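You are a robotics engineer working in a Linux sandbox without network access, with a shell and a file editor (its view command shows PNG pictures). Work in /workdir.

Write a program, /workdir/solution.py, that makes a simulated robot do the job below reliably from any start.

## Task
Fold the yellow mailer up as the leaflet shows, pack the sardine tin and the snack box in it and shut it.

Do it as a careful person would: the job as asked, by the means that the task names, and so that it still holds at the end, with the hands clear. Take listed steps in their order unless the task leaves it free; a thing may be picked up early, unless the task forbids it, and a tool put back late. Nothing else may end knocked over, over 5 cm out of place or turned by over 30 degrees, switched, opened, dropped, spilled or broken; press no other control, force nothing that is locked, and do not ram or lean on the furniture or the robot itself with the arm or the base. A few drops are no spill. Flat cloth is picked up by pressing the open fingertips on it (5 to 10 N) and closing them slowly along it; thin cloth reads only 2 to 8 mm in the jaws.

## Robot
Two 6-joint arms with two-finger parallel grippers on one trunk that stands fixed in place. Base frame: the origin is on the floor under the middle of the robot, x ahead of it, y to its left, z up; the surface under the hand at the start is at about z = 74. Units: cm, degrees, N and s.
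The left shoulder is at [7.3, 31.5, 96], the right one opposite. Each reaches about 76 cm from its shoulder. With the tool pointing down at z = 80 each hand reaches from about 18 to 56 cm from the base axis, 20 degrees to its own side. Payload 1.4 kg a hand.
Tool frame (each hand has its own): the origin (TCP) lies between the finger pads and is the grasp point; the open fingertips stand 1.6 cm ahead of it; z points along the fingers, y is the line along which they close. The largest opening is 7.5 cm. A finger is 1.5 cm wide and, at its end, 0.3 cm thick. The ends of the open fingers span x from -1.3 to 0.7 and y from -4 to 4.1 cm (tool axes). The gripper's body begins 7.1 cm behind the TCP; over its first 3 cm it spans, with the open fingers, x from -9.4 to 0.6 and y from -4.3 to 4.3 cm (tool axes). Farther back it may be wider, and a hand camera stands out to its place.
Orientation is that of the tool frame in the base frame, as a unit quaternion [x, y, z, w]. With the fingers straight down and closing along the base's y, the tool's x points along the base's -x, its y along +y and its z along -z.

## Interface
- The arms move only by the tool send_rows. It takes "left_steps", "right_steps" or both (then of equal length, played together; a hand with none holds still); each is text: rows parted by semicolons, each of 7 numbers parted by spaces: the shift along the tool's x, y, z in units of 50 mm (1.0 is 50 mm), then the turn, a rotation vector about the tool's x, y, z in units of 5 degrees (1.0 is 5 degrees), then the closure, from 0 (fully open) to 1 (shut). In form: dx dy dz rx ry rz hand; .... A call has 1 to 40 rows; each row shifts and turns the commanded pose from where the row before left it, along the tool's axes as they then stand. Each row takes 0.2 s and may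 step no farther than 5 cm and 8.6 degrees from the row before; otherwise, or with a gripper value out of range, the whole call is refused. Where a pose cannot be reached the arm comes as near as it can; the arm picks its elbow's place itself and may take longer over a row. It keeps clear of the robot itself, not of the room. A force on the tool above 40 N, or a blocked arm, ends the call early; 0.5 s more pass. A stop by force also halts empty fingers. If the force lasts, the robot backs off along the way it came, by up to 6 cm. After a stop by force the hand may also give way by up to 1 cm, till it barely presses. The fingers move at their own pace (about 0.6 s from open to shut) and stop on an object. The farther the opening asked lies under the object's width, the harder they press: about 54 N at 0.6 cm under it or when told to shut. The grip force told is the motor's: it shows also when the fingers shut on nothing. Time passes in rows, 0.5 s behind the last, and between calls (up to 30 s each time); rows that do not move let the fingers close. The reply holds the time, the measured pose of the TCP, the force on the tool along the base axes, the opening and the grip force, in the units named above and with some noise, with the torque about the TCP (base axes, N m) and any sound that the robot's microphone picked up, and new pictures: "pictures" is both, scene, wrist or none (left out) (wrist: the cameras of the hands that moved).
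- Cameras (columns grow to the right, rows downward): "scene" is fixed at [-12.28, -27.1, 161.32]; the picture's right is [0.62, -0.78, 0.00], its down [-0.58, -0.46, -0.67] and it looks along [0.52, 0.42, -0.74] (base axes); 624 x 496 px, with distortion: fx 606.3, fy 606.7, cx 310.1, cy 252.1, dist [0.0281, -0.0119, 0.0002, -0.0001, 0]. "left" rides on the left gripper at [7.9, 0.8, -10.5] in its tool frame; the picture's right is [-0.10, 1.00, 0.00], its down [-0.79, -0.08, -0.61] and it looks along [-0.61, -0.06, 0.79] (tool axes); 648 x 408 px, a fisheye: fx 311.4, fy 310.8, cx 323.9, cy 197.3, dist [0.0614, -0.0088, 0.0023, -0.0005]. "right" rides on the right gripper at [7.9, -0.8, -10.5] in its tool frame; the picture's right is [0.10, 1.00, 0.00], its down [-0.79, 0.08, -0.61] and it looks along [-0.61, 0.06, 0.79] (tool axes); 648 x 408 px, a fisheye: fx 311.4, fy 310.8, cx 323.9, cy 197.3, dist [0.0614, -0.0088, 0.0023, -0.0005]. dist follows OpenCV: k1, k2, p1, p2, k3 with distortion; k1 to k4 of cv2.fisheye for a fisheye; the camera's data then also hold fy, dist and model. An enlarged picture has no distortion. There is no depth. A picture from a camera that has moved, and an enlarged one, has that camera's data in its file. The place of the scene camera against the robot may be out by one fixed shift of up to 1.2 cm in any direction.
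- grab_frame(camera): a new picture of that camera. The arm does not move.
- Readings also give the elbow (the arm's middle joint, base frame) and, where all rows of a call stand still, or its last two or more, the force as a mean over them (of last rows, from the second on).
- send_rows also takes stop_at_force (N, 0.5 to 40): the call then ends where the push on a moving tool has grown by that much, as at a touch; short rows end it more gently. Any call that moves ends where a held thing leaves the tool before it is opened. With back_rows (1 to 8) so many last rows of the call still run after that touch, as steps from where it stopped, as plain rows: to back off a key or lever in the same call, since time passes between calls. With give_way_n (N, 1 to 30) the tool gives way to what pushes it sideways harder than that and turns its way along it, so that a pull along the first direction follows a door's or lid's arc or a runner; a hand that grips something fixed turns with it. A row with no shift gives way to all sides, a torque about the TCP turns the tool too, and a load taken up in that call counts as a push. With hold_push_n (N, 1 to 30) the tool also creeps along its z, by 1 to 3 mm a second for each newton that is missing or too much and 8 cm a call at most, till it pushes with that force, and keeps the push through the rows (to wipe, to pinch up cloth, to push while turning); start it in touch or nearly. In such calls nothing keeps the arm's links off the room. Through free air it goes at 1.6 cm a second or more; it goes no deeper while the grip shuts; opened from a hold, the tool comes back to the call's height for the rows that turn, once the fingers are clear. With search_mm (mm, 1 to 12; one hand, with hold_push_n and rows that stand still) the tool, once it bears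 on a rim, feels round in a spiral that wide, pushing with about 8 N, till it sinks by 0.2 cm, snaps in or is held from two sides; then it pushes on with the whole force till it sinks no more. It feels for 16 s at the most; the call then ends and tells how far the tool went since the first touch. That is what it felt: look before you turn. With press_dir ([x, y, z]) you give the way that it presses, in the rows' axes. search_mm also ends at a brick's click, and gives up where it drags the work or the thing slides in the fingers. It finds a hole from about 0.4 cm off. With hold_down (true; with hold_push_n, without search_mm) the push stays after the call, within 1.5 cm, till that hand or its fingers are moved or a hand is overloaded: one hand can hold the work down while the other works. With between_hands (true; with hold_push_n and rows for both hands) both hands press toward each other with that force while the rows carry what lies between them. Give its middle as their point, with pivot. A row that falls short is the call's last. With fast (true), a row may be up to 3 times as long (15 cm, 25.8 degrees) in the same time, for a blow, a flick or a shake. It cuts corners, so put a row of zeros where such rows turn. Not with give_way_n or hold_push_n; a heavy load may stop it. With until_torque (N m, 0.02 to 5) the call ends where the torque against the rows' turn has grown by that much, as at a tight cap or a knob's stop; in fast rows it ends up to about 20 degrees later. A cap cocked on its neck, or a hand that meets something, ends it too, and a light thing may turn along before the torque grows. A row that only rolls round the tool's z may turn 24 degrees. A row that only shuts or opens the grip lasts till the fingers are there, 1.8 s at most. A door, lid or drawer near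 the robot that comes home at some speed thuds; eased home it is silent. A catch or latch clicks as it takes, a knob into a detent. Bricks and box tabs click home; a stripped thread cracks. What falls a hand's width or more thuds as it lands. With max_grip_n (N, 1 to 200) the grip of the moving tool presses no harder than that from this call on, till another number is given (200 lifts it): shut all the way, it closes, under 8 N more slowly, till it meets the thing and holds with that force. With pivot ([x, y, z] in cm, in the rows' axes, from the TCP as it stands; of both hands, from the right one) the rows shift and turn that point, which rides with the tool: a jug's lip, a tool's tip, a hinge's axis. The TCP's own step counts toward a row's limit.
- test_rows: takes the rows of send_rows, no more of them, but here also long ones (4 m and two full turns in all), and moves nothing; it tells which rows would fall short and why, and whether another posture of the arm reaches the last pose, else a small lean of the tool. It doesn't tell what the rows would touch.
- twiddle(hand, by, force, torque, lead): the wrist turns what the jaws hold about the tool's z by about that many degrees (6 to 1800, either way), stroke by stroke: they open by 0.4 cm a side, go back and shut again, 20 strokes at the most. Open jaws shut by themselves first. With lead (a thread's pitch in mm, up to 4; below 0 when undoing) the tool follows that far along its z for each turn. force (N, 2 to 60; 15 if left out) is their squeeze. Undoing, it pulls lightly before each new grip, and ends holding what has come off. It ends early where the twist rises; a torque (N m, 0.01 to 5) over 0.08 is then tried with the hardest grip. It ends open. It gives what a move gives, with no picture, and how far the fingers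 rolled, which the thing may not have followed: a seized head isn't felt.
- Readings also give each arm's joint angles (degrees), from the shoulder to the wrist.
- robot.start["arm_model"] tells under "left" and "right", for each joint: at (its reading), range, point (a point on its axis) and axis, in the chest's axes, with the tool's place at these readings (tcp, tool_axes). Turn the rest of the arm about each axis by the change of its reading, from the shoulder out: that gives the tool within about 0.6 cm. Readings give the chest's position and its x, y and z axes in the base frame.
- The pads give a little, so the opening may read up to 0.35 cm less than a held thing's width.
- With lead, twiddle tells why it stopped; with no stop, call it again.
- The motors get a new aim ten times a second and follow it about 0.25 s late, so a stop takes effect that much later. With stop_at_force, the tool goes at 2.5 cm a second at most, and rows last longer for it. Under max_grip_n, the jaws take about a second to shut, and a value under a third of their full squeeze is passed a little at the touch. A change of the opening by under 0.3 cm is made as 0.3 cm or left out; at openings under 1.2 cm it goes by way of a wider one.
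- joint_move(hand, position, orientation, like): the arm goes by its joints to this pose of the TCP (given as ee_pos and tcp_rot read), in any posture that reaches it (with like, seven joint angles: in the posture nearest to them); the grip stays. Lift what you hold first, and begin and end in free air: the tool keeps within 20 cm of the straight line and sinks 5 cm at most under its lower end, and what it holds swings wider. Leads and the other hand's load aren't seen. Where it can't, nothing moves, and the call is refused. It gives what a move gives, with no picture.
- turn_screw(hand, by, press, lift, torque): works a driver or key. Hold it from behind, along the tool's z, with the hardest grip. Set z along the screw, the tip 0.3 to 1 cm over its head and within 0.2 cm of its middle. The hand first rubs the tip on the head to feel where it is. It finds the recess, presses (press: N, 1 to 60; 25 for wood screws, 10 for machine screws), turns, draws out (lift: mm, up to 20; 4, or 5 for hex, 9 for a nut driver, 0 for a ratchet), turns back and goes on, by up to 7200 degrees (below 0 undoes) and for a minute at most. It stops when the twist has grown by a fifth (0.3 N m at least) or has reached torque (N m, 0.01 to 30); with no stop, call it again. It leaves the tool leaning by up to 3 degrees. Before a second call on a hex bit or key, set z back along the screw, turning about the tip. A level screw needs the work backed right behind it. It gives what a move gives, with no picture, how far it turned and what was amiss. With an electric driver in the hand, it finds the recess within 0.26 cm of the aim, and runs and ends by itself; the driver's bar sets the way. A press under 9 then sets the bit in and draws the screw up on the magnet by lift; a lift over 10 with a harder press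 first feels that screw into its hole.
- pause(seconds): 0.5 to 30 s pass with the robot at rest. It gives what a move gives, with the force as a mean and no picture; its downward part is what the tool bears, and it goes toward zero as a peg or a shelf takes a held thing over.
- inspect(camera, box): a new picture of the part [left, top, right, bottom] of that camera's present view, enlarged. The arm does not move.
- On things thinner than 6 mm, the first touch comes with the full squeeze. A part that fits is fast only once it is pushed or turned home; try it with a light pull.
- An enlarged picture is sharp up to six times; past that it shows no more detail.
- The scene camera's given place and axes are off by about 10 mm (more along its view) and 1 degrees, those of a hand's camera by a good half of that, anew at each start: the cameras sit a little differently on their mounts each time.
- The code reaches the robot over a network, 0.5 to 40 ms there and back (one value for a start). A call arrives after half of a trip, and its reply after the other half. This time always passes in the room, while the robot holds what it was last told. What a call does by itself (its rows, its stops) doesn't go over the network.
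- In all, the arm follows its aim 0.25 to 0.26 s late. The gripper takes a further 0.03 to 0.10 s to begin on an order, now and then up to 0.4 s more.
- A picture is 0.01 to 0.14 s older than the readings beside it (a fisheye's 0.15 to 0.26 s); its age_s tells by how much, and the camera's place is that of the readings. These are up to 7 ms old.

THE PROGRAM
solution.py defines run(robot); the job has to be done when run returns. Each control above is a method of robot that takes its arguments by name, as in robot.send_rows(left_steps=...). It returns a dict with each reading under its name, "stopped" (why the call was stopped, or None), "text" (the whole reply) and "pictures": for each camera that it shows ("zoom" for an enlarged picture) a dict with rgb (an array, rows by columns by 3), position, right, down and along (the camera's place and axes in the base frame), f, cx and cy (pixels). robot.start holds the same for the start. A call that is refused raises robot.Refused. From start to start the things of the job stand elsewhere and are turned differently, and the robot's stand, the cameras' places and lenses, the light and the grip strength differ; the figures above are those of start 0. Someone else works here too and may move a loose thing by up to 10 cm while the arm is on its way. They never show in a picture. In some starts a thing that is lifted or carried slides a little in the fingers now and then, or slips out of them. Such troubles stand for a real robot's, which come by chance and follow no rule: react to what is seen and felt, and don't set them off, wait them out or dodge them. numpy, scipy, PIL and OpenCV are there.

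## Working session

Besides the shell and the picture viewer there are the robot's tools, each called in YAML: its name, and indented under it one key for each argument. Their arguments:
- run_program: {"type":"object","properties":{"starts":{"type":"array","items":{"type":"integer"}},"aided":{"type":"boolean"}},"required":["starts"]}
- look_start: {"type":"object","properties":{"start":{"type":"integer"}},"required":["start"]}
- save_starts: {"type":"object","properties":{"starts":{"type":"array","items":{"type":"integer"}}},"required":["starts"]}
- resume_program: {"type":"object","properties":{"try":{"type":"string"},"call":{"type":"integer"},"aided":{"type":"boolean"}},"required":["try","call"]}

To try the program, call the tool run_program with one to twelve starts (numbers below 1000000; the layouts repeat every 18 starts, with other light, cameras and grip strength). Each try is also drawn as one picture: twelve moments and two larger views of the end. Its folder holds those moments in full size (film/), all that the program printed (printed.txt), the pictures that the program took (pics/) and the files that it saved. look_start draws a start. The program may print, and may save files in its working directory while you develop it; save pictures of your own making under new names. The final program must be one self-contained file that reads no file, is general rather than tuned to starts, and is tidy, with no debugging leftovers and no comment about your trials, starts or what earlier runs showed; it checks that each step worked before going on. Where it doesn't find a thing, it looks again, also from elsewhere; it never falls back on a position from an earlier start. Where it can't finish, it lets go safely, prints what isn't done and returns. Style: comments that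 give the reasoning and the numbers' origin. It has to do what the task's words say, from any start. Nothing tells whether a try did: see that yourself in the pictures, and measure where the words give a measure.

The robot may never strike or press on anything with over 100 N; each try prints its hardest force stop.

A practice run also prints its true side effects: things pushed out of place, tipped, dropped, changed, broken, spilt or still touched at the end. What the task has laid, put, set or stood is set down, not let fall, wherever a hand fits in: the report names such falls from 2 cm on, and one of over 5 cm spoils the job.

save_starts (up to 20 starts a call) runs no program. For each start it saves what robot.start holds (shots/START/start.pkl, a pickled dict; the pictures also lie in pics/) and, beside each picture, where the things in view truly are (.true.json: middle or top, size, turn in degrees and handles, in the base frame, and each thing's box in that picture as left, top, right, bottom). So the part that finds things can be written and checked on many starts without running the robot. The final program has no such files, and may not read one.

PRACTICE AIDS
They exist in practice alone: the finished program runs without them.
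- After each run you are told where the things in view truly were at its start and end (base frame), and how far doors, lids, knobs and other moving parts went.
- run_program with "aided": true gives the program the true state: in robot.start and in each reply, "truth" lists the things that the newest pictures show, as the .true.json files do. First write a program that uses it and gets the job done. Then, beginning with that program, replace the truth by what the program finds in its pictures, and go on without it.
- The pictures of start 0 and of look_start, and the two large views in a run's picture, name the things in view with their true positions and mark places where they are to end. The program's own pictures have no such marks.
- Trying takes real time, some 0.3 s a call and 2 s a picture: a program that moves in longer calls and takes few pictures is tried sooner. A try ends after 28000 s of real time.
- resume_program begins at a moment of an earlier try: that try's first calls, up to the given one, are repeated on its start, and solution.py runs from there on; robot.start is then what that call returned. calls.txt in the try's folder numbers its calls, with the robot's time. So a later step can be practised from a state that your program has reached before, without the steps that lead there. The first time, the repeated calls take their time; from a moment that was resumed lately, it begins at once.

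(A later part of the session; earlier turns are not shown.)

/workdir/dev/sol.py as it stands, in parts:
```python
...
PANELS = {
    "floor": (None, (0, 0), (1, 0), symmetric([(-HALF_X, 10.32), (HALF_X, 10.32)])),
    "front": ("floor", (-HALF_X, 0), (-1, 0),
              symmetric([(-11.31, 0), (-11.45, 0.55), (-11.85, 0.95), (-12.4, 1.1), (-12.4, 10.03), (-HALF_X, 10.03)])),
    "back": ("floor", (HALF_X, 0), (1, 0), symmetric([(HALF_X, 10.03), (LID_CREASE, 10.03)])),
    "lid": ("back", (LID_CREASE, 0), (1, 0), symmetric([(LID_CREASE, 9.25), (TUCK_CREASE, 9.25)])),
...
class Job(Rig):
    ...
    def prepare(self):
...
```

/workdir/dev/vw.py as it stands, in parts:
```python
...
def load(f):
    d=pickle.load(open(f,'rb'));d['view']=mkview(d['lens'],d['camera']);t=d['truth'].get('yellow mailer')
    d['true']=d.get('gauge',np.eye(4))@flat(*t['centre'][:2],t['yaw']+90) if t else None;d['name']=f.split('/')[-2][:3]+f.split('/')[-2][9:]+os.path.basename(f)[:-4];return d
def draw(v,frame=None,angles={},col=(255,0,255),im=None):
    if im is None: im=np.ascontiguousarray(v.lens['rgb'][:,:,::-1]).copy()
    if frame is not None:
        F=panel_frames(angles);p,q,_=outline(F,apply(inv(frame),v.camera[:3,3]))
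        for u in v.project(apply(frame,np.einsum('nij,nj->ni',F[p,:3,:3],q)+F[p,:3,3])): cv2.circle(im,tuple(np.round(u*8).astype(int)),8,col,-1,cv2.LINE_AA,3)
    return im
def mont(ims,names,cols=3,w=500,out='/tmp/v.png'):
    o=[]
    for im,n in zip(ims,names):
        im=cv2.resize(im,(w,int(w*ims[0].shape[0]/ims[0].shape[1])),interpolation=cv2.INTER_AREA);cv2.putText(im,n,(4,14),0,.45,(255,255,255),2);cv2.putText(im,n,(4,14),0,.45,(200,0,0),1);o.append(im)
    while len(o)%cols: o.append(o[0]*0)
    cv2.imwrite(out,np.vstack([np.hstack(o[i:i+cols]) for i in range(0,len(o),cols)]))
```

run_program:
  starts: [1,5,0,2,6,7]
  aided: true

```text
start 1: the program ran to its end; ended at 369 s after 305 calls; force stops 0; side effects: none; picture: runs/073_start1/film.png
truly, at the start (base frame, cm): yellow mailer middle [32.8, -5.6, 74.1], turned -96.0 degrees; sardine tin middle [54.8, 18.3, 75.0], turned -156.0 degrees; yellow mailer inside top [33.2, -5.7, 74.3], turned -96.0 degrees; snack box middle [62.7, -32.1, 75.0], turned -28.0 degrees; saltine stack middle [45.2, 43.2, 78.3], turned -83.0 degrees; tomato paste can middle [45.2, 52.0, 78.3], turned -83.0 degrees; salsa jar middle [54.0, 43.2, 78.0], turned -97.0 degrees; saltine stack middle [54.0, 52.0, 78.3], turned -97.0 degrees; drying sachet pack middle [49.2, -56.0, 79.2], turned -83.0 degrees; yellow mailer right inner wall middle [30.5, -25.9, 74.1], turned to 0.0 degrees (shut 90.0, open 0.0); yellow mailer right wall top middle [30.9, -22.5, 74.1], turned to 0.0 degrees (shut 90.0, open 0.0); yellow mailer left inner wall middle [35.1, 14.7, 74.1], turned to 0.0 degrees (shut 90.0, open 0.0); tomato paste can middle [62.8, 43.2, 78.3], turned -97.0 degrees; bag clip pack middle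 [57.2, -53.5, 79.2], turned -86.0 degrees; yellow mailer left wall top middle [34.7, 11.3, 74.1], turned to 0.0 degrees (shut 90.0, open 0.0); yellow mailer right outer wall middle [31.3, -19.0, 74.1], turned to 0.0 degrees (shut 90.0, open 0.0)
truly, at the end (base frame, cm): yellow mailer middle [29.0, -4.0, 74.2], turned -84.0 degrees; sardine tin middle [30.6, 47.4, 75.0], turned 180.0 degrees; yellow mailer inside top [29.4, -4.0, 74.3], turned -84.0 degrees; snack box middle [31.2, 57.9, 75.0], turned 0.0 degrees; saltine stack middle [45.2, 43.2, 78.3], turned -83.0 degrees; yellow mailer right inner wall middle [31.3, -24.3, 74.2], turned to -0.0 degrees (shut 90.0, open 0.0); tomato paste can middle [45.2, 52.0, 78.3], turned -83.0 degrees; yellow mailer right wall top middle [31.0, -20.9, 74.2], turned to 0.1 degrees (shut 90.0, open 0.0); yellow mailer right outer wall middle [30.6, -17.4, 74.2], turned to -0.0 degrees (shut 90.0, open 0.0); salsa jar middle [54.0, 43.2, 78.0], turned -97.0 degrees; yellow mailer right front ear middle [21.4, -17.7, 74.2], turned to 0.0 degrees (shut 90.0, open 0.0); yellow mailer left inner wall middle [26.7, 16.3, 74.2], turned to -0.0 degrees (shut 90.0, open 0.0); drying sachet pack middle [49.2, -56.0, 79.2], turned -83.0 degrees; yellow mailer right back ear middle [39.6, -15.7, 74.2], turned to 0.0 degrees (shut 90.0, open 0.0); saltine stack middle [54.0, 52.0, 78.3], turned -97.0 degrees; yellow mailer left wall top middle [27.1, 12.8, 74.2], turned to 0.1 degrees (shut 90.0, open 0.0)
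truly, parts that move: yellow mailer right inner wall turns from 90 (shut) to 0 (open) degrees: 0 at the start, 0 to 0 on the way, -0 at the end; yellow mailer right wall top turns from 90 (shut) to 0 (open) degrees: 0 at the start, 0 to 0.1 on the way, 0.1 at the end; yellow mailer left inner wall turns from 90 (shut) to 0 (open) degrees: 0 at the start, 0 to 0 on the way, -0 at the end; yellow mailer left wall top turns from 90 (shut) to 0 (open) degrees: 0 at the start, 0 to 0.1 on the way, 0.1 at the end; yellow mailer right outer wall turns from 90 (shut) to 0 (open) degrees: 0 at the start, 0 to 0 on the way, -0 at the end; yellow mailer right back ear turns from 90 (shut) to 0 (open) degrees: 0 at the start, 0 to 0 on the way, 0 at the end; yellow mailer right front ear turns from 90 (shut) to 0 (open) degrees: -0 at the start, -0 to -0 on the way, 0 at the end; yellow mailer right lid wing turns from 90 (shut) to 0 (open) degrees: 0 at the start, 0 to 0 on the way, 0 at the end
Trying to clear the blank: the mailer is not where it should be.
Trying to clear the blank: the snack box is not to be seen.
Trying to clear the blank: the snack box is not to be seen.
Trying to clear the blank: the snack box is not to be seen.

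start 5: the program ran to its end; ended at 605 s after 507 calls; force stops 0; side effects: store stack tipped; store stack was pushed out of place; picture: runs/073_start5/film.png
truly, at the start (base frame, cm): yellow mailer middle [33.3, -17.0, 74.1], turned -127.0 degrees; sardine tin middle [49.4, 14.5, 75.0], turned 140.0 degrees; yellow mailer inside top [33.7, -17.2, 74.3], turned -127.0 degrees; snack box middle [70.7, -37.0, 75.0], turned 70.0 degrees; yellow mailer right outer wall middle [25.3, -27.8, 74.1], turned to 0.0 degrees (shut 90.0, open 0.0); yellow mailer right back ear middle [33.1, -32.7, 74.1], turned to 0.0 degrees (shut 90.0, open 0.0); yellow mailer right wall top middle [23.2, -30.6, 74.1], turned to 0.0 degrees (shut 90.0, open 0.0); tomato paste can middle [50.2, 42.0, 78.3], turned -83.0 degrees; saltine stack middle [50.2, 33.2, 78.3], turned -83.0 degrees; yellow mailer right inner wall middle [21.2, -33.4, 74.1], turned to 0.0 degrees (shut 90.0, open 0.0); yellow mailer back wall middle [40.8, -22.5, 74.1], turned to -0.0 degrees (shut 90.0, open 0.0); yellow mailer right front ear middle [18.4, -21.7, 74.1], turned to -0.0 degrees (shut 90.0, open 0.0); yellow mailer front wall middle [25.9, -11.4, 74.1], turned to 0.0 degrees (shut 90.0, open 0.0); yellow mailer right lid wing middle [41.3, -37.3, 74.1], turned to 0.0 degrees (shut 90.0, open 0.0); yellow mailer lid middle [48.1, -28.0, 74.1], turned to -0.0 degrees (shut 90.0, open 0.0); saltine stack middle [59.0, 42.0, 78.3], turned -97.0 degrees
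truly, at the end (base frame, cm): yellow mailer middle [28.3, -5.4, 74.2], turned -103.0 degrees; sardine tin middle [37.9, 46.7, 75.0], turned 180.0 degrees; yellow mailer inside top [28.6, -5.5, 74.3], turned -103.0 degrees; snack box middle [33.5, 57.6, 75.0], turned -1.0 degrees; yellow mailer right inner wall middle [23.6, -25.3, 74.2], turned to 0.0 degrees (shut 90.0, open 0.0); tomato paste can middle [51.4, 42.1, 78.3], turned -82.0 degrees; yellow mailer right wall top middle [24.4, -21.9, 74.2], turned to 0.2 degrees (shut 90.0, open 0.0); yellow mailer right back ear middle [34.3, -19.9, 74.2], turned to 0.0 degrees (shut 90.0, open 0.0); yellow mailer right outer wall middle [25.2, -18.5, 74.2], turned to 0.0 degrees (shut 90.0, open 0.0); saltine stack middle [52.0, 25.9, 76.4], turned -71.0 degrees; yellow mailer right lid wing middle [43.7, -20.9, 74.2], turned to 0.0 degrees (shut 90.0, open 0.0); yellow mailer left inner wall middle [32.9, 14.5, 74.2], turned to 0.0 degrees (shut 90.0, open 0.0); saltine stack middle [59.0, 42.0, 78.3], turned -97.0 degrees; salsa jar middle [59.0, 33.2, 78.0], turned -97.0 degrees; yellow mailer left wall top middle [32.1, 11.2, 74.2], turned to 0.1 degrees (shut 90.0, open 0.0); yellow mailer right front ear middle [16.4, -15.7, 74.2], turned to 0.0 degrees (shut 90.0, open 0.0)
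truly, parts that move: yellow mailer right outer wall turns from 90 (shut) to 0 (open) degrees: 0 at the start, 0 to 0 on the way, 0 at the end; yellow mailer right back ear turns from 90 (shut) to 0 (open) degrees: 0 at the start, 0 to 0 on the way, 0 at the end; yellow mailer right wall top turns from 90 (shut) to 0 (open) degrees: 0 at the start, 0 to 0.2 on the way, 0.2 at the end; yellow mailer right inner wall turns from 90 (shut) to 0 (open) degrees: 0 at the start, 0 to 0 on the way, 0 at the end; yellow mailer back wall turns from 90 (shut) to 0 (open) degrees: -0 at the start, -0 to -0 on the way, 0 at the end; yellow mailer right front ear turns from 90 (shut) to 0 (open) degrees: -0 at the start, -0 to -0 on the way, 0 at the end; yellow mailer front wall turns from 90 (shut) to 0 (open) degrees: 0 at the start, 0 to 0 on the way, 0 at the end; yellow mailer right lid wing turns from 90 (shut) to 0 (open) degrees: 0 at the start, 0 to 0 on the way, 0 at the end
Trying to clear the blank: the mailer is not where it should be.
Trying to clear the blank: the snack box is not to be seen.
Trying to clear the blank: the snack box is not to be seen.
Trying to clear the blank: the snack box is not to be seen.

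start 0: the program ran to its end; ended at 980 s after 642 calls; force stops 1, the hardest at 40 N; side effects: none; picture: runs/073_start0/film.png
truly, at the start (base frame, cm): yellow mailer middle [29.2, 12.8, 74.2], turned -117.0 degrees; sardine tin middle [46.6, 32.8, 75.2], turned -108.0 degrees; yellow mailer inside top [29.6, 12.6, 74.3], turned -117.0 degrees; snack box middle [46.0, -20.1, 75.0], turned -10.0 degrees; tomato paste can middle [45.2, 62.0, 78.3], turned -83.0 degrees; saltine stack middle [45.2, 53.2, 78.3], turned -83.0 degrees; drying sachet pack middle [49.2, -46.0, 79.2], turned -83.0 degrees; bag clip pack middle [57.2, -43.5, 79.2], turned -86.0 degrees; saltine stack middle [54.0, 62.0, 78.3], turned -97.0 degrees; salsa jar middle [54.0, 53.2, 78.0], turned -97.0 degrees; crossbar middle [45.2, -65.0, 75.2], turned -90.0 degrees; yellow mailer left inner wall middle [38.4, 31.0, 74.2], turned to -0.0 degrees (shut 90.0, open 0.0); yellow mailer left front ear middle [26.7, 28.3, 74.2], turned to -0.0 degrees (shut 90.0, open 0.0); storage caddy middle [51.2, 79.5, 77.0], turned -90.0 degrees; yellow mailer left wall top middle [36.8, 27.9, 74.2], turned to -0.0 degrees (shut 90.0, open 0.0); jar label pack middle [65.2, -46.0, 79.2], turned -96.0 degrees
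truly, at the end (base frame, cm): yellow mailer middle [41.5, 2.7, 74.1], turned -86.0 degrees; sardine tin middle [41.2, 3.0, 75.3], turned 93.0 degrees; yellow mailer inside top [41.9, 2.7, 74.3], turned -86.0 degrees; snack box middle [41.4, 2.9, 77.3], turned -87.0 degrees; saltine stack middle [45.2, 53.2, 78.3], turned -83.0 degrees; drying sachet pack middle [49.2, -46.0, 79.2], turned -83.0 degrees; yellow mailer left lid wing middle [46.9, 14.6, 86.5], turned to 0.0 degrees (shut 90.0, open 0.0); yellow mailer left wall top middle [40.9, 12.7, 80.5], turned to 89.2 degrees (shut 90.0, open 0.0); yellow mailer left outer wall middle [40.9, 13.0, 77.3], turned to 89.6 degrees (shut 90.0, open 0.0); salsa jar middle [54.0, 53.2, 78.0], turned -97.0 degrees; bag clip pack middle [57.2, -43.5, 79.2], turned -86.0 degrees; tomato paste can middle [45.2, 62.0, 78.3], turned -83.0 degrees; yellow mailer left inner wall middle [40.9, 12.3, 77.4], turned to 90.2 degrees (shut 90.0, open 0.0); yellow mailer right wall top middle [42.2, -7.3, 80.5], turned to 80.0 degrees (shut 90.0, open 0.0); yellow mailer right lid wing middle [45.9, -6.1, 86.5], turned to 94.2 degrees (shut 90.0, open 0.0); yellow mailer right outer wall middle [42.2, -7.7, 77.3], turned to 89.6 degrees (shut 90.0, open 0.0)
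truly, parts that move: yellow mailer left inner wall turns from 90 (shut) to 0 (open) degrees: -0 at the start, -0 to 108.5 on the way, 90.2 at the end; yellow mailer left front ear turns from 90 (shut) to 0 (open) degrees: -0 at the start, -0 to 157.2 on the way, 89.5 at the end; yellow mailer left wall top turns from 90 (shut) to 0 (open) degrees: -0 at the start, -0 to 99.2 on the way, 89.2 at the end; yellow mailer right lid wing turns from 90 (shut) to 0 (open) degrees: 0 at the start, 0 to 160.5 on the way, 94.2 at the end; yellow mailer left outer wall turns from 90 (shut) to 0 (open) degrees: 0 at the start, 0 to 90.4 on the way, 89.6 at the end; yellow mailer left back ear turns from 90 (shut) to 0 (open) degrees: 0 at the start, -1 to 156.6 on the way, 89.5 at the end; yellow mailer front wall turns from 90 (shut) to 0 (open) degrees: -0 at the start, -0 to 111.9 on the way, 89.9 at the end; yellow mailer back wall turns from 90 (shut) to 0 (open) degrees: 0 at the start, 0 to 141 on the way, 90 at the end
Trying to raise the front wall: stopped in row 12 (left hand): the force on the tool passed its limit at 40 N (the readings are from after the stop); the commanded pose is now the measured one.
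Trying to fold in the left wing: the mailer is not where it should be.
Trying to fold in the left wing: the mailer is not where it should be.
Trying to fold in the left wing: the mailer is not where it should be.
Trying to fold in the left wing: the mailer is not where it should be.

start 2: the program ran to its end; ended at 1006 s after 657 calls; force stops 0; side effects: none; picture: runs/073_start2/film.png
truly, at the start (base frame, cm): yellow mailer middle [28.4, -6.4, 74.1], turned -75.0 degrees; sardine tin middle [53.8, 22.5, 75.0], turned 56.0 degrees; yellow mailer inside top [28.8, -6.3, 74.3], turned -75.0 degrees; snack box middle [46.4, -26.1, 75.0], turned 81.0 degrees; saltine stack middle [45.2, 43.2, 78.3], turned -83.0 degrees; tomato paste can middle [45.2, 52.0, 78.3], turned -83.0 degrees; salsa jar middle [54.0, 43.2, 78.0], turned -97.0 degrees; drying sachet pack middle [49.2, -56.0, 79.2], turned -83.0 degrees; saltine stack middle [54.0, 52.0, 78.3], turned -97.0 degrees; yellow mailer right inner wall middle [33.5, -26.2, 74.1], turned to 0.0 degrees (shut 90.0, open 0.0); yellow mailer right wall top middle [32.7, -22.9, 74.1], turned to 0.0 degrees (shut 90.0, open 0.0); yellow mailer right front ear middle [22.7, -21.1, 74.1], turned to -0.0 degrees (shut 90.0, open 0.0); yellow mailer right outer wall middle [31.8, -19.5, 74.1], turned to 0.0 degrees (shut 90.0, open 0.0); yellow mailer left inner wall middle [23.3, 13.3, 74.1], turned to 0.0 degrees (shut 90.0, open 0.0); bag clip pack middle [57.2, -53.5, 79.2], turned -86.0 degrees; tomato paste can middle [62.8, 43.2, 78.3], turned -97.0 degrees
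truly, at the end (base frame, cm): saltine stack middle [45.2, 43.2, 78.3], turned -83.0 degrees; tomato paste can middle [45.2, 52.0, 78.3], turned -83.0 degrees; yellow mailer left wall top middle [38.7, 14.7, 80.5], turned to 89.2 degrees (shut 90.0, open 0.0); salsa jar middle [54.0, 43.2, 78.0], turned -97.0 degrees; yellow mailer left outer wall middle [38.6, 15.1, 77.3], turned to 89.6 degrees (shut 90.0, open 0.0); yellow mailer left inner wall middle [38.7, 14.4, 77.4], turned to 90.1 degrees (shut 90.0, open 0.0); yellow mailer left lid wing middle [38.9, 13.8, 77.9], turned to 92.7 degrees (shut 90.0, open 0.0); drying sachet pack middle [49.2, -56.0, 79.2], turned -83.0 degrees; saltine stack middle [54.0, 52.0, 78.3], turned -97.0 degrees; bag clip pack middle [57.2, -53.5, 79.2], turned -86.0 degrees; tomato paste can middle [62.8, 43.2, 78.3], turned -97.0 degrees; yellow mailer right wall top middle [41.5, -5.1, 80.5], turned to 88.8 degrees (shut 90.0, open 0.0); yellow mailer lid middle [40.1, 4.8, 80.2], turned to 91.2 degrees (shut 90.0, open 0.0); yellow mailer front wall middle [34.0, 3.9, 77.3], turned to 89.3 degrees (shut 90.0, open 0.0); yellow mailer tuck flap middle [34.3, 4.0, 77.2], turned to 88.4 degrees (shut 90.0, open 0.0); yellow mailer right outer wall middle [41.6, -5.4, 77.3], turned to 89.6 degrees (shut 90.0, open 0.0)
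truly, parts that move: yellow mailer right inner wall turns from 90 (shut) to 0 (open) degrees: 0 at the start, 0 to 108.5 on the way, 90.5 at the end; yellow mailer right wall top turns from 90 (shut) to 0 (open) degrees: 0 at the start, 0 to 90.8 on the way, 88.8 at the end; yellow mailer right front ear turns from 90 (shut) to 0 (open) degrees: -0 at the start, -0 to 159.8 on the way, 89.5 at the end; yellow mailer right outer wall turns from 90 (shut) to 0 (open) degrees: 0 at the start, 0 to 90.4 on the way, 89.6 at the end; yellow mailer left inner wall turns from 90 (shut) to 0 (open) degrees: 0 at the start, 0 to 107.8 on the way, 90.1 at the end; yellow mailer right back ear turns from 90 (shut) to 0 (open) degrees: 0 at the start, -11.5 to 155.4 on the way, 89.6 at the end; yellow mailer front wall turns from 90 (shut) to 0 (open) degrees: 0 at the start, 0 to 112.9 on the way, 89.3 at the end; yellow mailer left wall top turns from 90 (shut) to 0 (open) degrees: 0 at the start, 0 to 99.5 on the way, 89.2 at the end
Trying to fold in the left wing: the mailer is not where it should be.
Trying to fold in the left wing: the mailer is not where it should be.
Trying to fold in the left wing: the mailer is not where it should be.
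Trying to shut the lid: the lid crease is bent by only 86 degrees.
Trying to shut the lid: the left arm can't reach there.
Trying to shut the lid: the left arm can't reach there.
Trying to shut the lid: the left arm can't reach there.

start 6: the program ran to its end; ended at 994 s after 682 calls; force stops 0; side effects: none; picture: runs/073_start6/film.png
truly, at the start (base frame, cm): yellow mailer middle [41.9, 3.2, 74.1], turned -54.0 degrees; sardine tin middle [39.8, 31.7, 75.0], turned 64.0 degrees; yellow mailer inside top [42.2, 3.4, 74.3], turned -54.0 degrees; snack box middle [52.8, -30.7, 75.0], turned 51.0 degrees; yellow mailer left outer wall middle [33.9, 14.1, 74.1], turned to 0.0 degrees (shut 90.0, open 0.0); yellow mailer left wall top middle [31.9, 16.9, 74.1], turned to 0.0 degrees (shut 90.0, open 0.0); drying sachet pack middle [54.2, -56.0, 79.2], turned -83.0 degrees; yellow mailer left front ear middle [27.0, 8.1, 74.1], turned to -0.0 degrees (shut 90.0, open 0.0); yellow mailer left inner wall middle [29.9, 19.7, 74.1], turned to 0.0 degrees (shut 90.0, open 0.0); yellow mailer left back ear middle [41.8, 18.9, 74.1], turned to 0.0 degrees (shut 90.0, open 0.0); yellow mailer front wall middle [34.4, -2.3, 74.1], turned to 0.0 degrees (shut 90.0, open 0.0); yellow mailer back wall middle [49.4, 8.7, 74.1], turned to -0.0 degrees (shut 90.0, open 0.0); bag clip pack middle [62.2, -53.5, 79.2], turned -86.0 degrees; yellow mailer left lid wing middle [50.1, 23.4, 74.1], turned to 0.0 degrees (shut 90.0, open 0.0); crossbar middle [50.2, -75.0, 75.2], turned -90.0 degrees; yellow mailer lid middle [56.8, 14.0, 74.1], turned to -0.0 degrees (shut 90.0, open 0.0)
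truly, at the end (base frame, cm): yellow mailer left wall top middle [40.6, 6.3, 80.5], turned to 89.2 degrees (shut 90.0, open 0.0); yellow mailer left lid wing middle [40.5, 5.6, 77.9], turned to 89.1 degrees (shut 90.0, open 0.0); yellow mailer lid middle [39.6, -3.6, 80.2], turned to 91.1 degrees (shut 90.0, open 0.0); yellow mailer left inner wall middle [40.5, 6.0, 77.4], turned to 90.2 degrees (shut 90.0, open 0.0); yellow mailer left outer wall middle [40.6, 6.7, 77.3], turned to 89.6 degrees (shut 90.0, open 0.0); yellow mailer right wall top middle [38.5, -13.6, 80.5], turned to 89.5 degrees (shut 90.0, open 0.0); yellow mailer front wall middle [33.4, -3.0, 77.3], turned to 89.3 degrees (shut 90.0, open 0.0); yellow mailer tuck flap middle [33.7, -3.0, 77.2], turned to 88.5 degrees (shut 90.0, open 0.0); yellow mailer right outer wall middle [38.4, -13.9, 77.3], turned to 89.6 degrees (shut 90.0, open 0.0); yellow mailer right inner wall middle [38.5, -13.2, 77.4], turned to 89.8 degrees (shut 90.0, open 0.0); yellow mailer back wall middle [45.6, -4.3, 77.3], turned to 91.1 degrees (shut 90.0, open 0.0); drying sachet pack middle [54.2, -56.0, 79.2], turned -83.0 degrees; bag clip pack middle [62.2, -53.5, 79.2], turned -86.0 degrees; saltine stack middle [50.2, 43.2, 78.3], turned -83.0 degrees
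truly, parts that move: yellow mailer left outer wall turns from 90 (shut) to 0 (open) degrees: 0 at the start, 0 to 90.4 on the way, 89.6 at the end; yellow mailer left wall top turns from 90 (shut) to 0 (open) degrees: 0 at the start, 0 to 99.6 on the way, 89.2 at the end; yellow mailer left front ear turns from 90 (shut) to 0 (open) degrees: -0 at the start, -0 to 158.9 on the way, 89.5 at the end; yellow mailer left inner wall turns from 90 (shut) to 0 (open) degrees: 0 at the start, 0 to 108.7 on the way, 90.2 at the end; yellow mailer left back ear turns from 90 (shut) to 0 (open) degrees: 0 at the start, -1.1 to 152.7 on the way, 89.5 at the end; yellow mailer front wall turns from 90 (shut) to 0 (open) degrees: 0 at the start, 0 to 114.9 on the way, 89.3 at the end; yellow mailer back wall turns from 90 (shut) to 0 (open) degrees: -0 at the start, -0 to 140.6 on the way, 91.1 at the end; yellow mailer left lid wing turns from 90 (shut) to 0 (open) degrees: 0 at the start, 0 to 158.1 on the way, 89.1 at the end

start 7: the program ran to its end; ended at 980 s after 643 calls; force stops 0; side effects: none; picture: runs/073_start7/film.png
truly, at the start (base frame, cm): yellow mailer middle [40.8, -11.0, 74.1], turned -122.0 degrees; sardine tin middle [57.1, 37.5, 75.0], turned -31.0 degrees; yellow mailer inside top [41.2, -11.2, 74.3], turned -122.0 degrees; snack box middle [43.3, -29.8, 75.3], turned 29.0 degrees; saltine stack middle [45.2, 48.2, 78.3], turned -83.0 degrees; tomato paste can middle [45.2, 57.0, 78.3], turned -83.0 degrees; yellow mailer right inner wall middle [30.0, -28.3, 74.1], turned to 0.0 degrees (shut 90.0, open 0.0); drying sachet pack middle [49.2, -51.0, 79.2], turned -83.0 degrees; salsa jar middle [54.0, 48.2, 78.0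], turned -97.0 degrees; yellow mailer right wall top middle [31.8, -25.4, 74.1], turned to 0.0 degrees (shut 90.0, open 0.0); saltine stack middle [54.0, 57.0, 78.3], turned -97.0 degrees; yellow mailer right outer wall middle [33.7, -22.4, 74.1], turned to -0.0 degrees (shut 90.0, open 0.0); yellow mailer right back ear middle [41.9, -26.7, 74.1], turned to -0.0 degrees (shut 90.0, open 0.0); crossbar middle [45.2, -70.0, 75.2], turned -90.0 degrees; bag clip pack middle [57.2, -48.5, 79.2], turned -86.0 degrees; yellow mailer right front ear middle [26.3, -16.9, 74.2], turned to -0.0 degrees (shut 90.0, open 0.0)
truly, at the end (base frame, cm): saltine stack middle [45.2, 48.2, 78.3], turned -83.0 degrees; drying sachet pack middle [49.2, -51.0, 79.2], turned -83.0 degrees; tomato paste can middle [45.2, 57.0, 78.3], turned -83.0 degrees; yellow mailer left wall top middle [39.0, 14.3, 80.5], turned to 89.3 degrees (shut 90.0, open 0.0); yellow mailer left outer wall middle [39.0, 14.6, 77.3], turned to 89.6 degrees (shut 90.0, open 0.0); salsa jar middle [54.0, 48.2, 78.0], turned -97.0 degrees; yellow mailer left inner wall middle [39.0, 13.9, 77.4], turned to 90.0 degrees (shut 90.0, open 0.0); yellow mailer left lid wing middle [39.1, 13.3, 77.9], turned to 93.9 degrees (shut 90.0, open 0.0); bag clip pack middle [57.2, -48.5, 79.2], turned -86.0 degrees; saltine stack middle [54.0, 57.0, 78.3], turned -97.0 degrees; yellow mailer right wall top middle [40.7, -5.7, 80.5], turned to 89.1 degrees (shut 90.0, open 0.0); yellow mailer right outer wall middle [40.7, -6.0, 77.3], turned to 89.6 degrees (shut 90.0, open 0.0); yellow mailer right inner wall middle [40.7, -5.3, 77.4], turned to 90.3 degrees (shut 90.0, open 0.0); tomato paste can middle [62.8, 48.2, 78.3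], turned -97.0 degrees; yellow mailer lid middle [39.9, 4.3, 80.2], turned to 91.2 degrees (shut 90.0, open 0.0); yellow mailer front wall middle [33.7, 3.8, 77.3], turned to 89.3 degrees (shut 90.0, open 0.0)
truly, parts that move: yellow mailer right inner wall turns from 90 (shut) to 0 (open) degrees: 0 at the start, 0 to 110.8 on the way, 90.3 at the end; yellow mailer right wall top turns from 90 (shut) to 0 (open) degrees: 0 at the start, 0 to 90.7 on the way, 89.1 at the end; yellow mailer right outer wall turns from 90 (shut) to 0 (open) degrees: -0 at the start, -0 to 90.4 on the way, 89.6 at the end; yellow mailer right back ear turns from 90 (shut) to 0 (open) degrees: -0 at the start, -10.3 to 156.5 on the way, 89.5 at the end; yellow mailer right front ear turns from 90 (shut) to 0 (open) degrees: -0 at the start, -0 to 159.4 on the way, 89.5 at the end; yellow mailer right lid wing turns from 90 (shut) to 0 (open) degrees: -0 at the start, -0 to 160.6 on the way, 93.7 at the end; yellow mailer back wall turns from 90 (shut) to 0 (open) degrees: -0 at the start, -0 to 140.9 on the way, 91 at the end; yellow mailer lid turns from 90 (shut) to 0 (open) degrees: 0 at the start, -4.2 to 91.2 on the way, 91.2 at the end
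Trying to shut the lid: the lid crease is bent by only 86 degrees.
Trying to shut the lid: the left arm can't reach there.
Trying to shut the lid: the left arm can't reach there.
Trying to shut the lid: the left arm can't reach there.
```

```bash
cd /workdir
cp dev/sol.py bak/sol073.py
cat > dev/sm <<'E'
#!/bin/bash
# summary: only notable lines.  sm try start...
t=$1;shift
for s in "$@"; do echo "== $s"; /workdir/dev/lg $t $s | grep -v '^#\|^SAVED' | python3 -c "
import sys,re
for l in sys.stdin:
    m=re.match(r'  MEASURE err\((.*?),(.*?),(.*?)\)',l)
    if m and 'REJ' not in l:
        e=[abs(float(x)) for x in m.groups()];A=[(float(a),float(b)) for a,b in re.findall(r'>(-?[\d.]+)/(-?[\d.]+)',l)]
        if max(e[:2])<.6 and e[2]<2.2 and all(abs(a-b)<4 or min(a,b)>78 and abs(a-b)<9 for a,b in A): continue
    print(l.rstrip()[:150])
"; done
E
chmod +x dev/sm; dev/sm 73 0 1 2 5 6 7 | awk '!s[$0]++'
```

```text
== 0
SURVEY [4, 4] rms 0.76 err [-0.53 -0.07] 1.3 cpu 1
ROOM {'far': 66, 'left': 51, 'right': -31}
SURVEY [10, 10] rms 0.78 err [-0.75  0.58] -0.6 cpu 3
TROUBLE raise the front wall | stopped in row 12 (left hand): the force on the tool passed its limit at 40 N (the readings are from after the ['raise_
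  MEASURE err(0.01,0.07,1.4) prior(0.0,0.1,1) 99 0.5 REJECTED
  MEASURE err(0.01,0.07,1.4) prior(0.0,0.1,1) 30 0.12 REJECTED
TROUBLE fold in the left wing | the mailer is not where it should be ['fold_wing:1228', 'hold_for:1063']
  MEASURE err(0.01,0.07,1.4) prior(0.0,0.1,1) 101 0.52 REJECTED
  MEASURE err(0.01,0.07,1.4) prior(0.0,0.1,1) 27 0.11 REJECTED
  MEASURE err(0.01,0.07,1.4) prior(0.0,0.1,1) 102 0.52 REJECTED
  MEASURE err(0.01,0.07,1.4) prior(0.0,0.1,1) 25 0.1 REJECTED
  MEASURE err(0.01,0.07,1.4) prior(0.0,0.1,1) 98 0.5 REJECTED
GAVE UP fold in the left wing
== 1
SURVEY [4, 4] rms 0.62 err [ 0.43 -0.28] -0.6 cpu 1
ROOM {'far': 65, 'left': 39, 'right': -43}
  MEASURE err(9.16,1.42,44.6) prior(9.2,1.4,45) front 0>0.0/0.0 13 0.06 REJECTED
  MEASURE err(9.16,1.42,44.6) prior(9.2,1.4,45) front 0>0.0/0.0 12 0.05 REJECTED
TROUBLE clear the blank | the mailer is not where it should be ['prepare:1460', 'bring:1001']
SURVEY [4, 4] rms 0.58 err [ 0.29 -0.25] 0.5 cpu 1
TROUBLE clear the blank | the snack box is not to be seen ['prepare:1453', 'hunt:1301']
SURVEY [4, 4] rms 0.62 err [ 0.26 -0.22] 0.6 cpu 1
SURVEY [4, 4] rms 0.59 err [ 0.2  -0.24] 0.7 cpu 2
GAVE UP clear the blank
== 2
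SURVEY [4, 4] rms 0.46 err [ 0.24 -0.  ] -0.7 cpu 1
ROOM {'far': 63, 'left': 40, 'right': -42}
SURVEY [10, 10] rms 0.85 err [ 0.27 -0.19] -0.5 cpu 2
  MEASURE err(0.10,0.02,0.5) prior(0.3,0.0,0) front 61>72.0/64.1 165 0.87
  MEASURE err(-0.12,-0.14,1.7) prior(-0.1,-0.1,2) 104 0.52 REJECTED
  MEASURE err(-0.12,-0.14,1.7) prior(-0.1,-0.1,2) 31 0.12 REJECTED
  MEASURE err(-0.12,-0.14,1.7) prior(-0.1,-0.1,2) 103 0.52 REJECTED
  MEASURE err(-0.12,-0.14,1.7) prior(-0.1,-0.1,2) 32 0.12 REJECTED
TROUBLE shut the lid | the lid crease is bent by only 86 degrees ['shut:1289', 'require:967']
TROUBLE shut the lid | the left arm can't reach there ['shut:1277', 'settle:288']
TROUBLE shut the lid | the left arm can't reach there ['shut:1272', 'travel:880']
GAVE UP shut the lid
== 5
SURVEY [4, 4] rms 0.77 err [-0.42 -0.23] 1.0 cpu 1
ROOM {'far': 70, 'left': 23, 'right': -53}
  MEASURE err(11.38,5.92,62.0) prior(11.4,5.9,62) front 0>0.0/0.0 19 0.1 REJECTED
  MEASURE err(11.38,5.92,62.0) prior(11.4,5.9,62) front 0>0.0/0.0 22 0.11 REJECTED
SURVEY [4, 4] rms 0.71 err [-1.01 -0.16] 0.5 cpu 1
ROOM {'far': 68, 'left': 21, 'right': -54}
TROUBLE clear the blank | the snack box is not to be seen ['prepare:1456', 'park:1410']
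SURVEY [4, 4] rms 0.65 err [-1.11 -0.2 ] 0.5 cpu 1
ROOM {'far': 68, 'left': 21, 'right': -55}
SURVEY [4, 4] rms 0.63 err [-1.04 -0.21] 0.5 cpu 1
== 6
SURVEY [4, 4] rms 1.25 err [-0.11 -0.73] -0.2 cpu 1
ROOM {'far': 71, 'left': 34, 'right': -43}
SURVEY [10, 10] rms 0.86 err [ 1.38 -0.44] 1.2 cpu 3
  MEASURE err(-0.21,0.27,0.5) prior(0.1,0.3,0) front 38>72.0/65.3 173 0.88
  MEASURE err(-0.22,0.14,0.3) prior(3.3,0.3,-25) front 72>56.0/64.8 149 0.97
  MEASURE err(-0.14,0.06,-0.6) prior(-0.3,0.1,-0) left wing 93>93.7/78.8 104 0.67
DONE
== 7
SURVEY [4, 4] rms 0.56 err [ 0.18 -1.12] -1.7 cpu 1
ROOM {'far': 69, 'left': 45, 'right': -39}
SURVEY [10, 10] rms 0.73 err [-0.88 -0.64] -1.8 cpu 3
  MEASURE err(0.02,0.09,0.4) prior(0.3,0.1,0) front 13>8.3/0.3 182 0.96
```

```bash
cd /workdir; dev/lg 73 1 | grep -A16 -m1 'drag:' | cut -c1-190; dev/lg 73 5 | grep -A12 -m1 'drag:' | cut -c1-190; cat > /tmp/t.py <<'E'
from vw import *
M={'front wall':'front','back wall':'back','lid':'lid','tuck flap':'tuck'}
for a in('left','right'):
    for n,k in(('front ear',)*2,('back ear',)*2,('outer wall','outer'),('wall top','top'),('inner wall','inner'),('lid wing','wing')): M[f'{a} {n}']=f'{a} {k}'
ims=[];ns=[]
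def L(st): return [f for f in sorted(glob.glob(f'/workdir/runs/073_start{st}/v*.pkl'))]
for f in L(0)[-2:]+L(2)[-1:]+L(7)[-1:]+L(6)[-1:]+L(1)[-1:]:
    d=load(f);v=d['view'];A={**dict.fromkeys(PANELS,0.),**{M[n]:t['now'] for n,t in d['truth'].items() if n in M}}
    ims.append(draw(v,d['box'],d['angles']));ns.append(d['name']+d['tag'])
mont(ims,ns,3,520)
E
dev/py /tmp/t.py
```

```text
#104 drag:982 t133 L(3.1,13.5,8.9) o0.0 |  dM(0.0,0.1,-0)
#105 drag:982 t135 R(3.1,-13.4,8.9) o0.0 |  dM(0.0,0.1,-0)
#106 drag:983 t136 L(2.8,13.5,1.2) o0.0 R(3.1,-13.5,1.0) o0.0 |  dM(0.0,0.1,-0)
#107 drag:983 t137 L(2.7,13.5,0.9) o0.0 R(3.1,-13.5,0.9) o0.0 |  dM(0.0,0.1,-0)
#108 drag:983 t138 L(3.1,13.5,1.0) o0.0 R(2.8,-13.6,0.7)e(-0.2,-0.1,-0.3) o0.0 |  dM(0.0,0.1,-0)
#109 drag:984 t139 L(2.7,13.6,0.4)F(1,0,8) o0.0 R(2.5,-13.7,0.4)e(-0.5,-0.2,0.1)F(0,-0,6) o0.0 |  dM(0.0,0.1,-0)
#110 drag:991 t146 L(-3.4,13.6,0.4)e(1.5,-0.9,0.1) o0.0 R(18.6,0.4,0.3)e(0.9,0.8,0.0) o0.0 |  dM(-3.3,0.9,13)
#111 drag:991 t147 L(-3.4,13.8,0.5)e(1.4,-0.7,0.2) o0.0 R(18.6,0.1,0.3)e(0.9,0.5,0.0)F(-6,-3,1) o0.0 |  dM(-3.4,1.0,12)
#112 drag:991 t148 L(-4.3,14.3,0.5)e(0.5,-0.2,0.2) o0.0 R(18.1,0.0,0.3)e(0.4,0.5,0.0) o0.0 |  dM(-3.6,1.1,12)
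#113 drag:993 t149 L(2.7,15.9,8.8)e(-0.3,2.4,-0.2) o0.0 R(1.2,-12.3,9.4)e(-1.8,1.2,0.4) o0.0 |  dM(-7.5,5.4,-45)
#116 locate:960 t156 R(-10.0,-1.9,20.5)e(-0.2,0.2,0.2) o7.47 |  dM(-7.5,5.4,-45)
  MEASURE err(9.16,1.42,44.6) prior(9.2,1.4,45) front 0>0.0/0.0 13 0.06 REJECTED
#119 locate:960 t160 R(-10.3,-6.3,23.7)F(-5,2,-3) o7.47 |  dM(-7.5,5.4,-45)
  MEASURE err(9.16,1.42,44.6) prior(9.2,1.4,45) front 0>0.0/0.0 12 0.05 REJECTED
TROUBLE clear the blank | the mailer is not where it should be ['prepare:1460', 'bring:1001']
#123 look_out:913 t167 L(31.6,24.4,25.0) o7.5 |  dM(-7.5,5.4,-45)
#127 look_out:913 t172 R(-26.4,-24.2,25.0) o7.47 |  dM(-7.5,5.4,-45)
#124 drag:982 t153 L(3.2,13.4,8.8)F(7,-1,-0) o0.0 |  dM(0.1,0.0,1)
#125 drag:982 t155 R(3.2,-13.5,9.1) o0.0 |  dM(0.1,0.0,1)
#126 drag:983 t156 L(2.9,13.5,0.9) o0.0 R(3.1,-13.4,1.0) o0.0 |  dM(0.1,0.0,1)
#127 drag:983 t157 L(2.9,13.3,0.9)F(5,-1,-2) o0.0 R(2.8,-13.6,0.9) o0.0 |  dM(0.1,0.0,1)
#128 drag:983 t158 L(2.9,13.6,0.8) o0.0 R(2.8,-13.6,0.9) o0.0 |  dM(0.1,0.0,1)
#129 drag:984 t159 L(2.6,13.5,0.3)e(-0.4,0.0,-0.0)F(1,-1,7) o0.0 R(2.6,-13.8,0.4)e(-0.4,-0.3,0.1)F(-2,-1,9) o0.0 |  dM(0.1,0.0,1)
#131 drag:991 t171 L(-12.1,21.6,0.5)F(4,1,5) o0.0 R(14.9,19.8,0.3)e(0.1,0.7,-0.0)F(-3,-7,2) o0.0 |  dM(-7.1,7.5,23)
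#132 drag:991 t171 L(-12.1,21.5,0.5)F(2,1,9) o0.0 R(14.9,19.9,0.3)e(0.1,0.8,-0.0) o0.0 |  dM(-7.1,7.5,23)
#133 drag:991 t172 L(-12.1,21.5,0.5)F(2,0,8) o0.0 R(14.9,19.9,0.3)e(0.1,0.8,-0.0)F(-3,-6,2) o0.0 |  dM(-7.1,7.5,23)
#134 drag:993 t174 L(3.2,13.3,8.7)e(0.2,-0.2,-0.3) o0.0 R(1.5,-13.5,9.5)e(-1.5,-0.0,0.5) o0.0 |  dM(-10.6,7.3,-62)
#137 locate:960 t180 R(-9.6,-1.7,20.1) o7.49 |  dM(-10.6,7.3,-62)
  MEASURE err(11.38,5.92,62.0) prior(11.4,5.9,62) front 0>0.0/0.0 19 0.1 REJECTED
#140 locate:960 t184 R(-10.5,-6.0,23.7)F(-4,4,-3) o7.49 |  dM(-10.6,7.3,-62)
```

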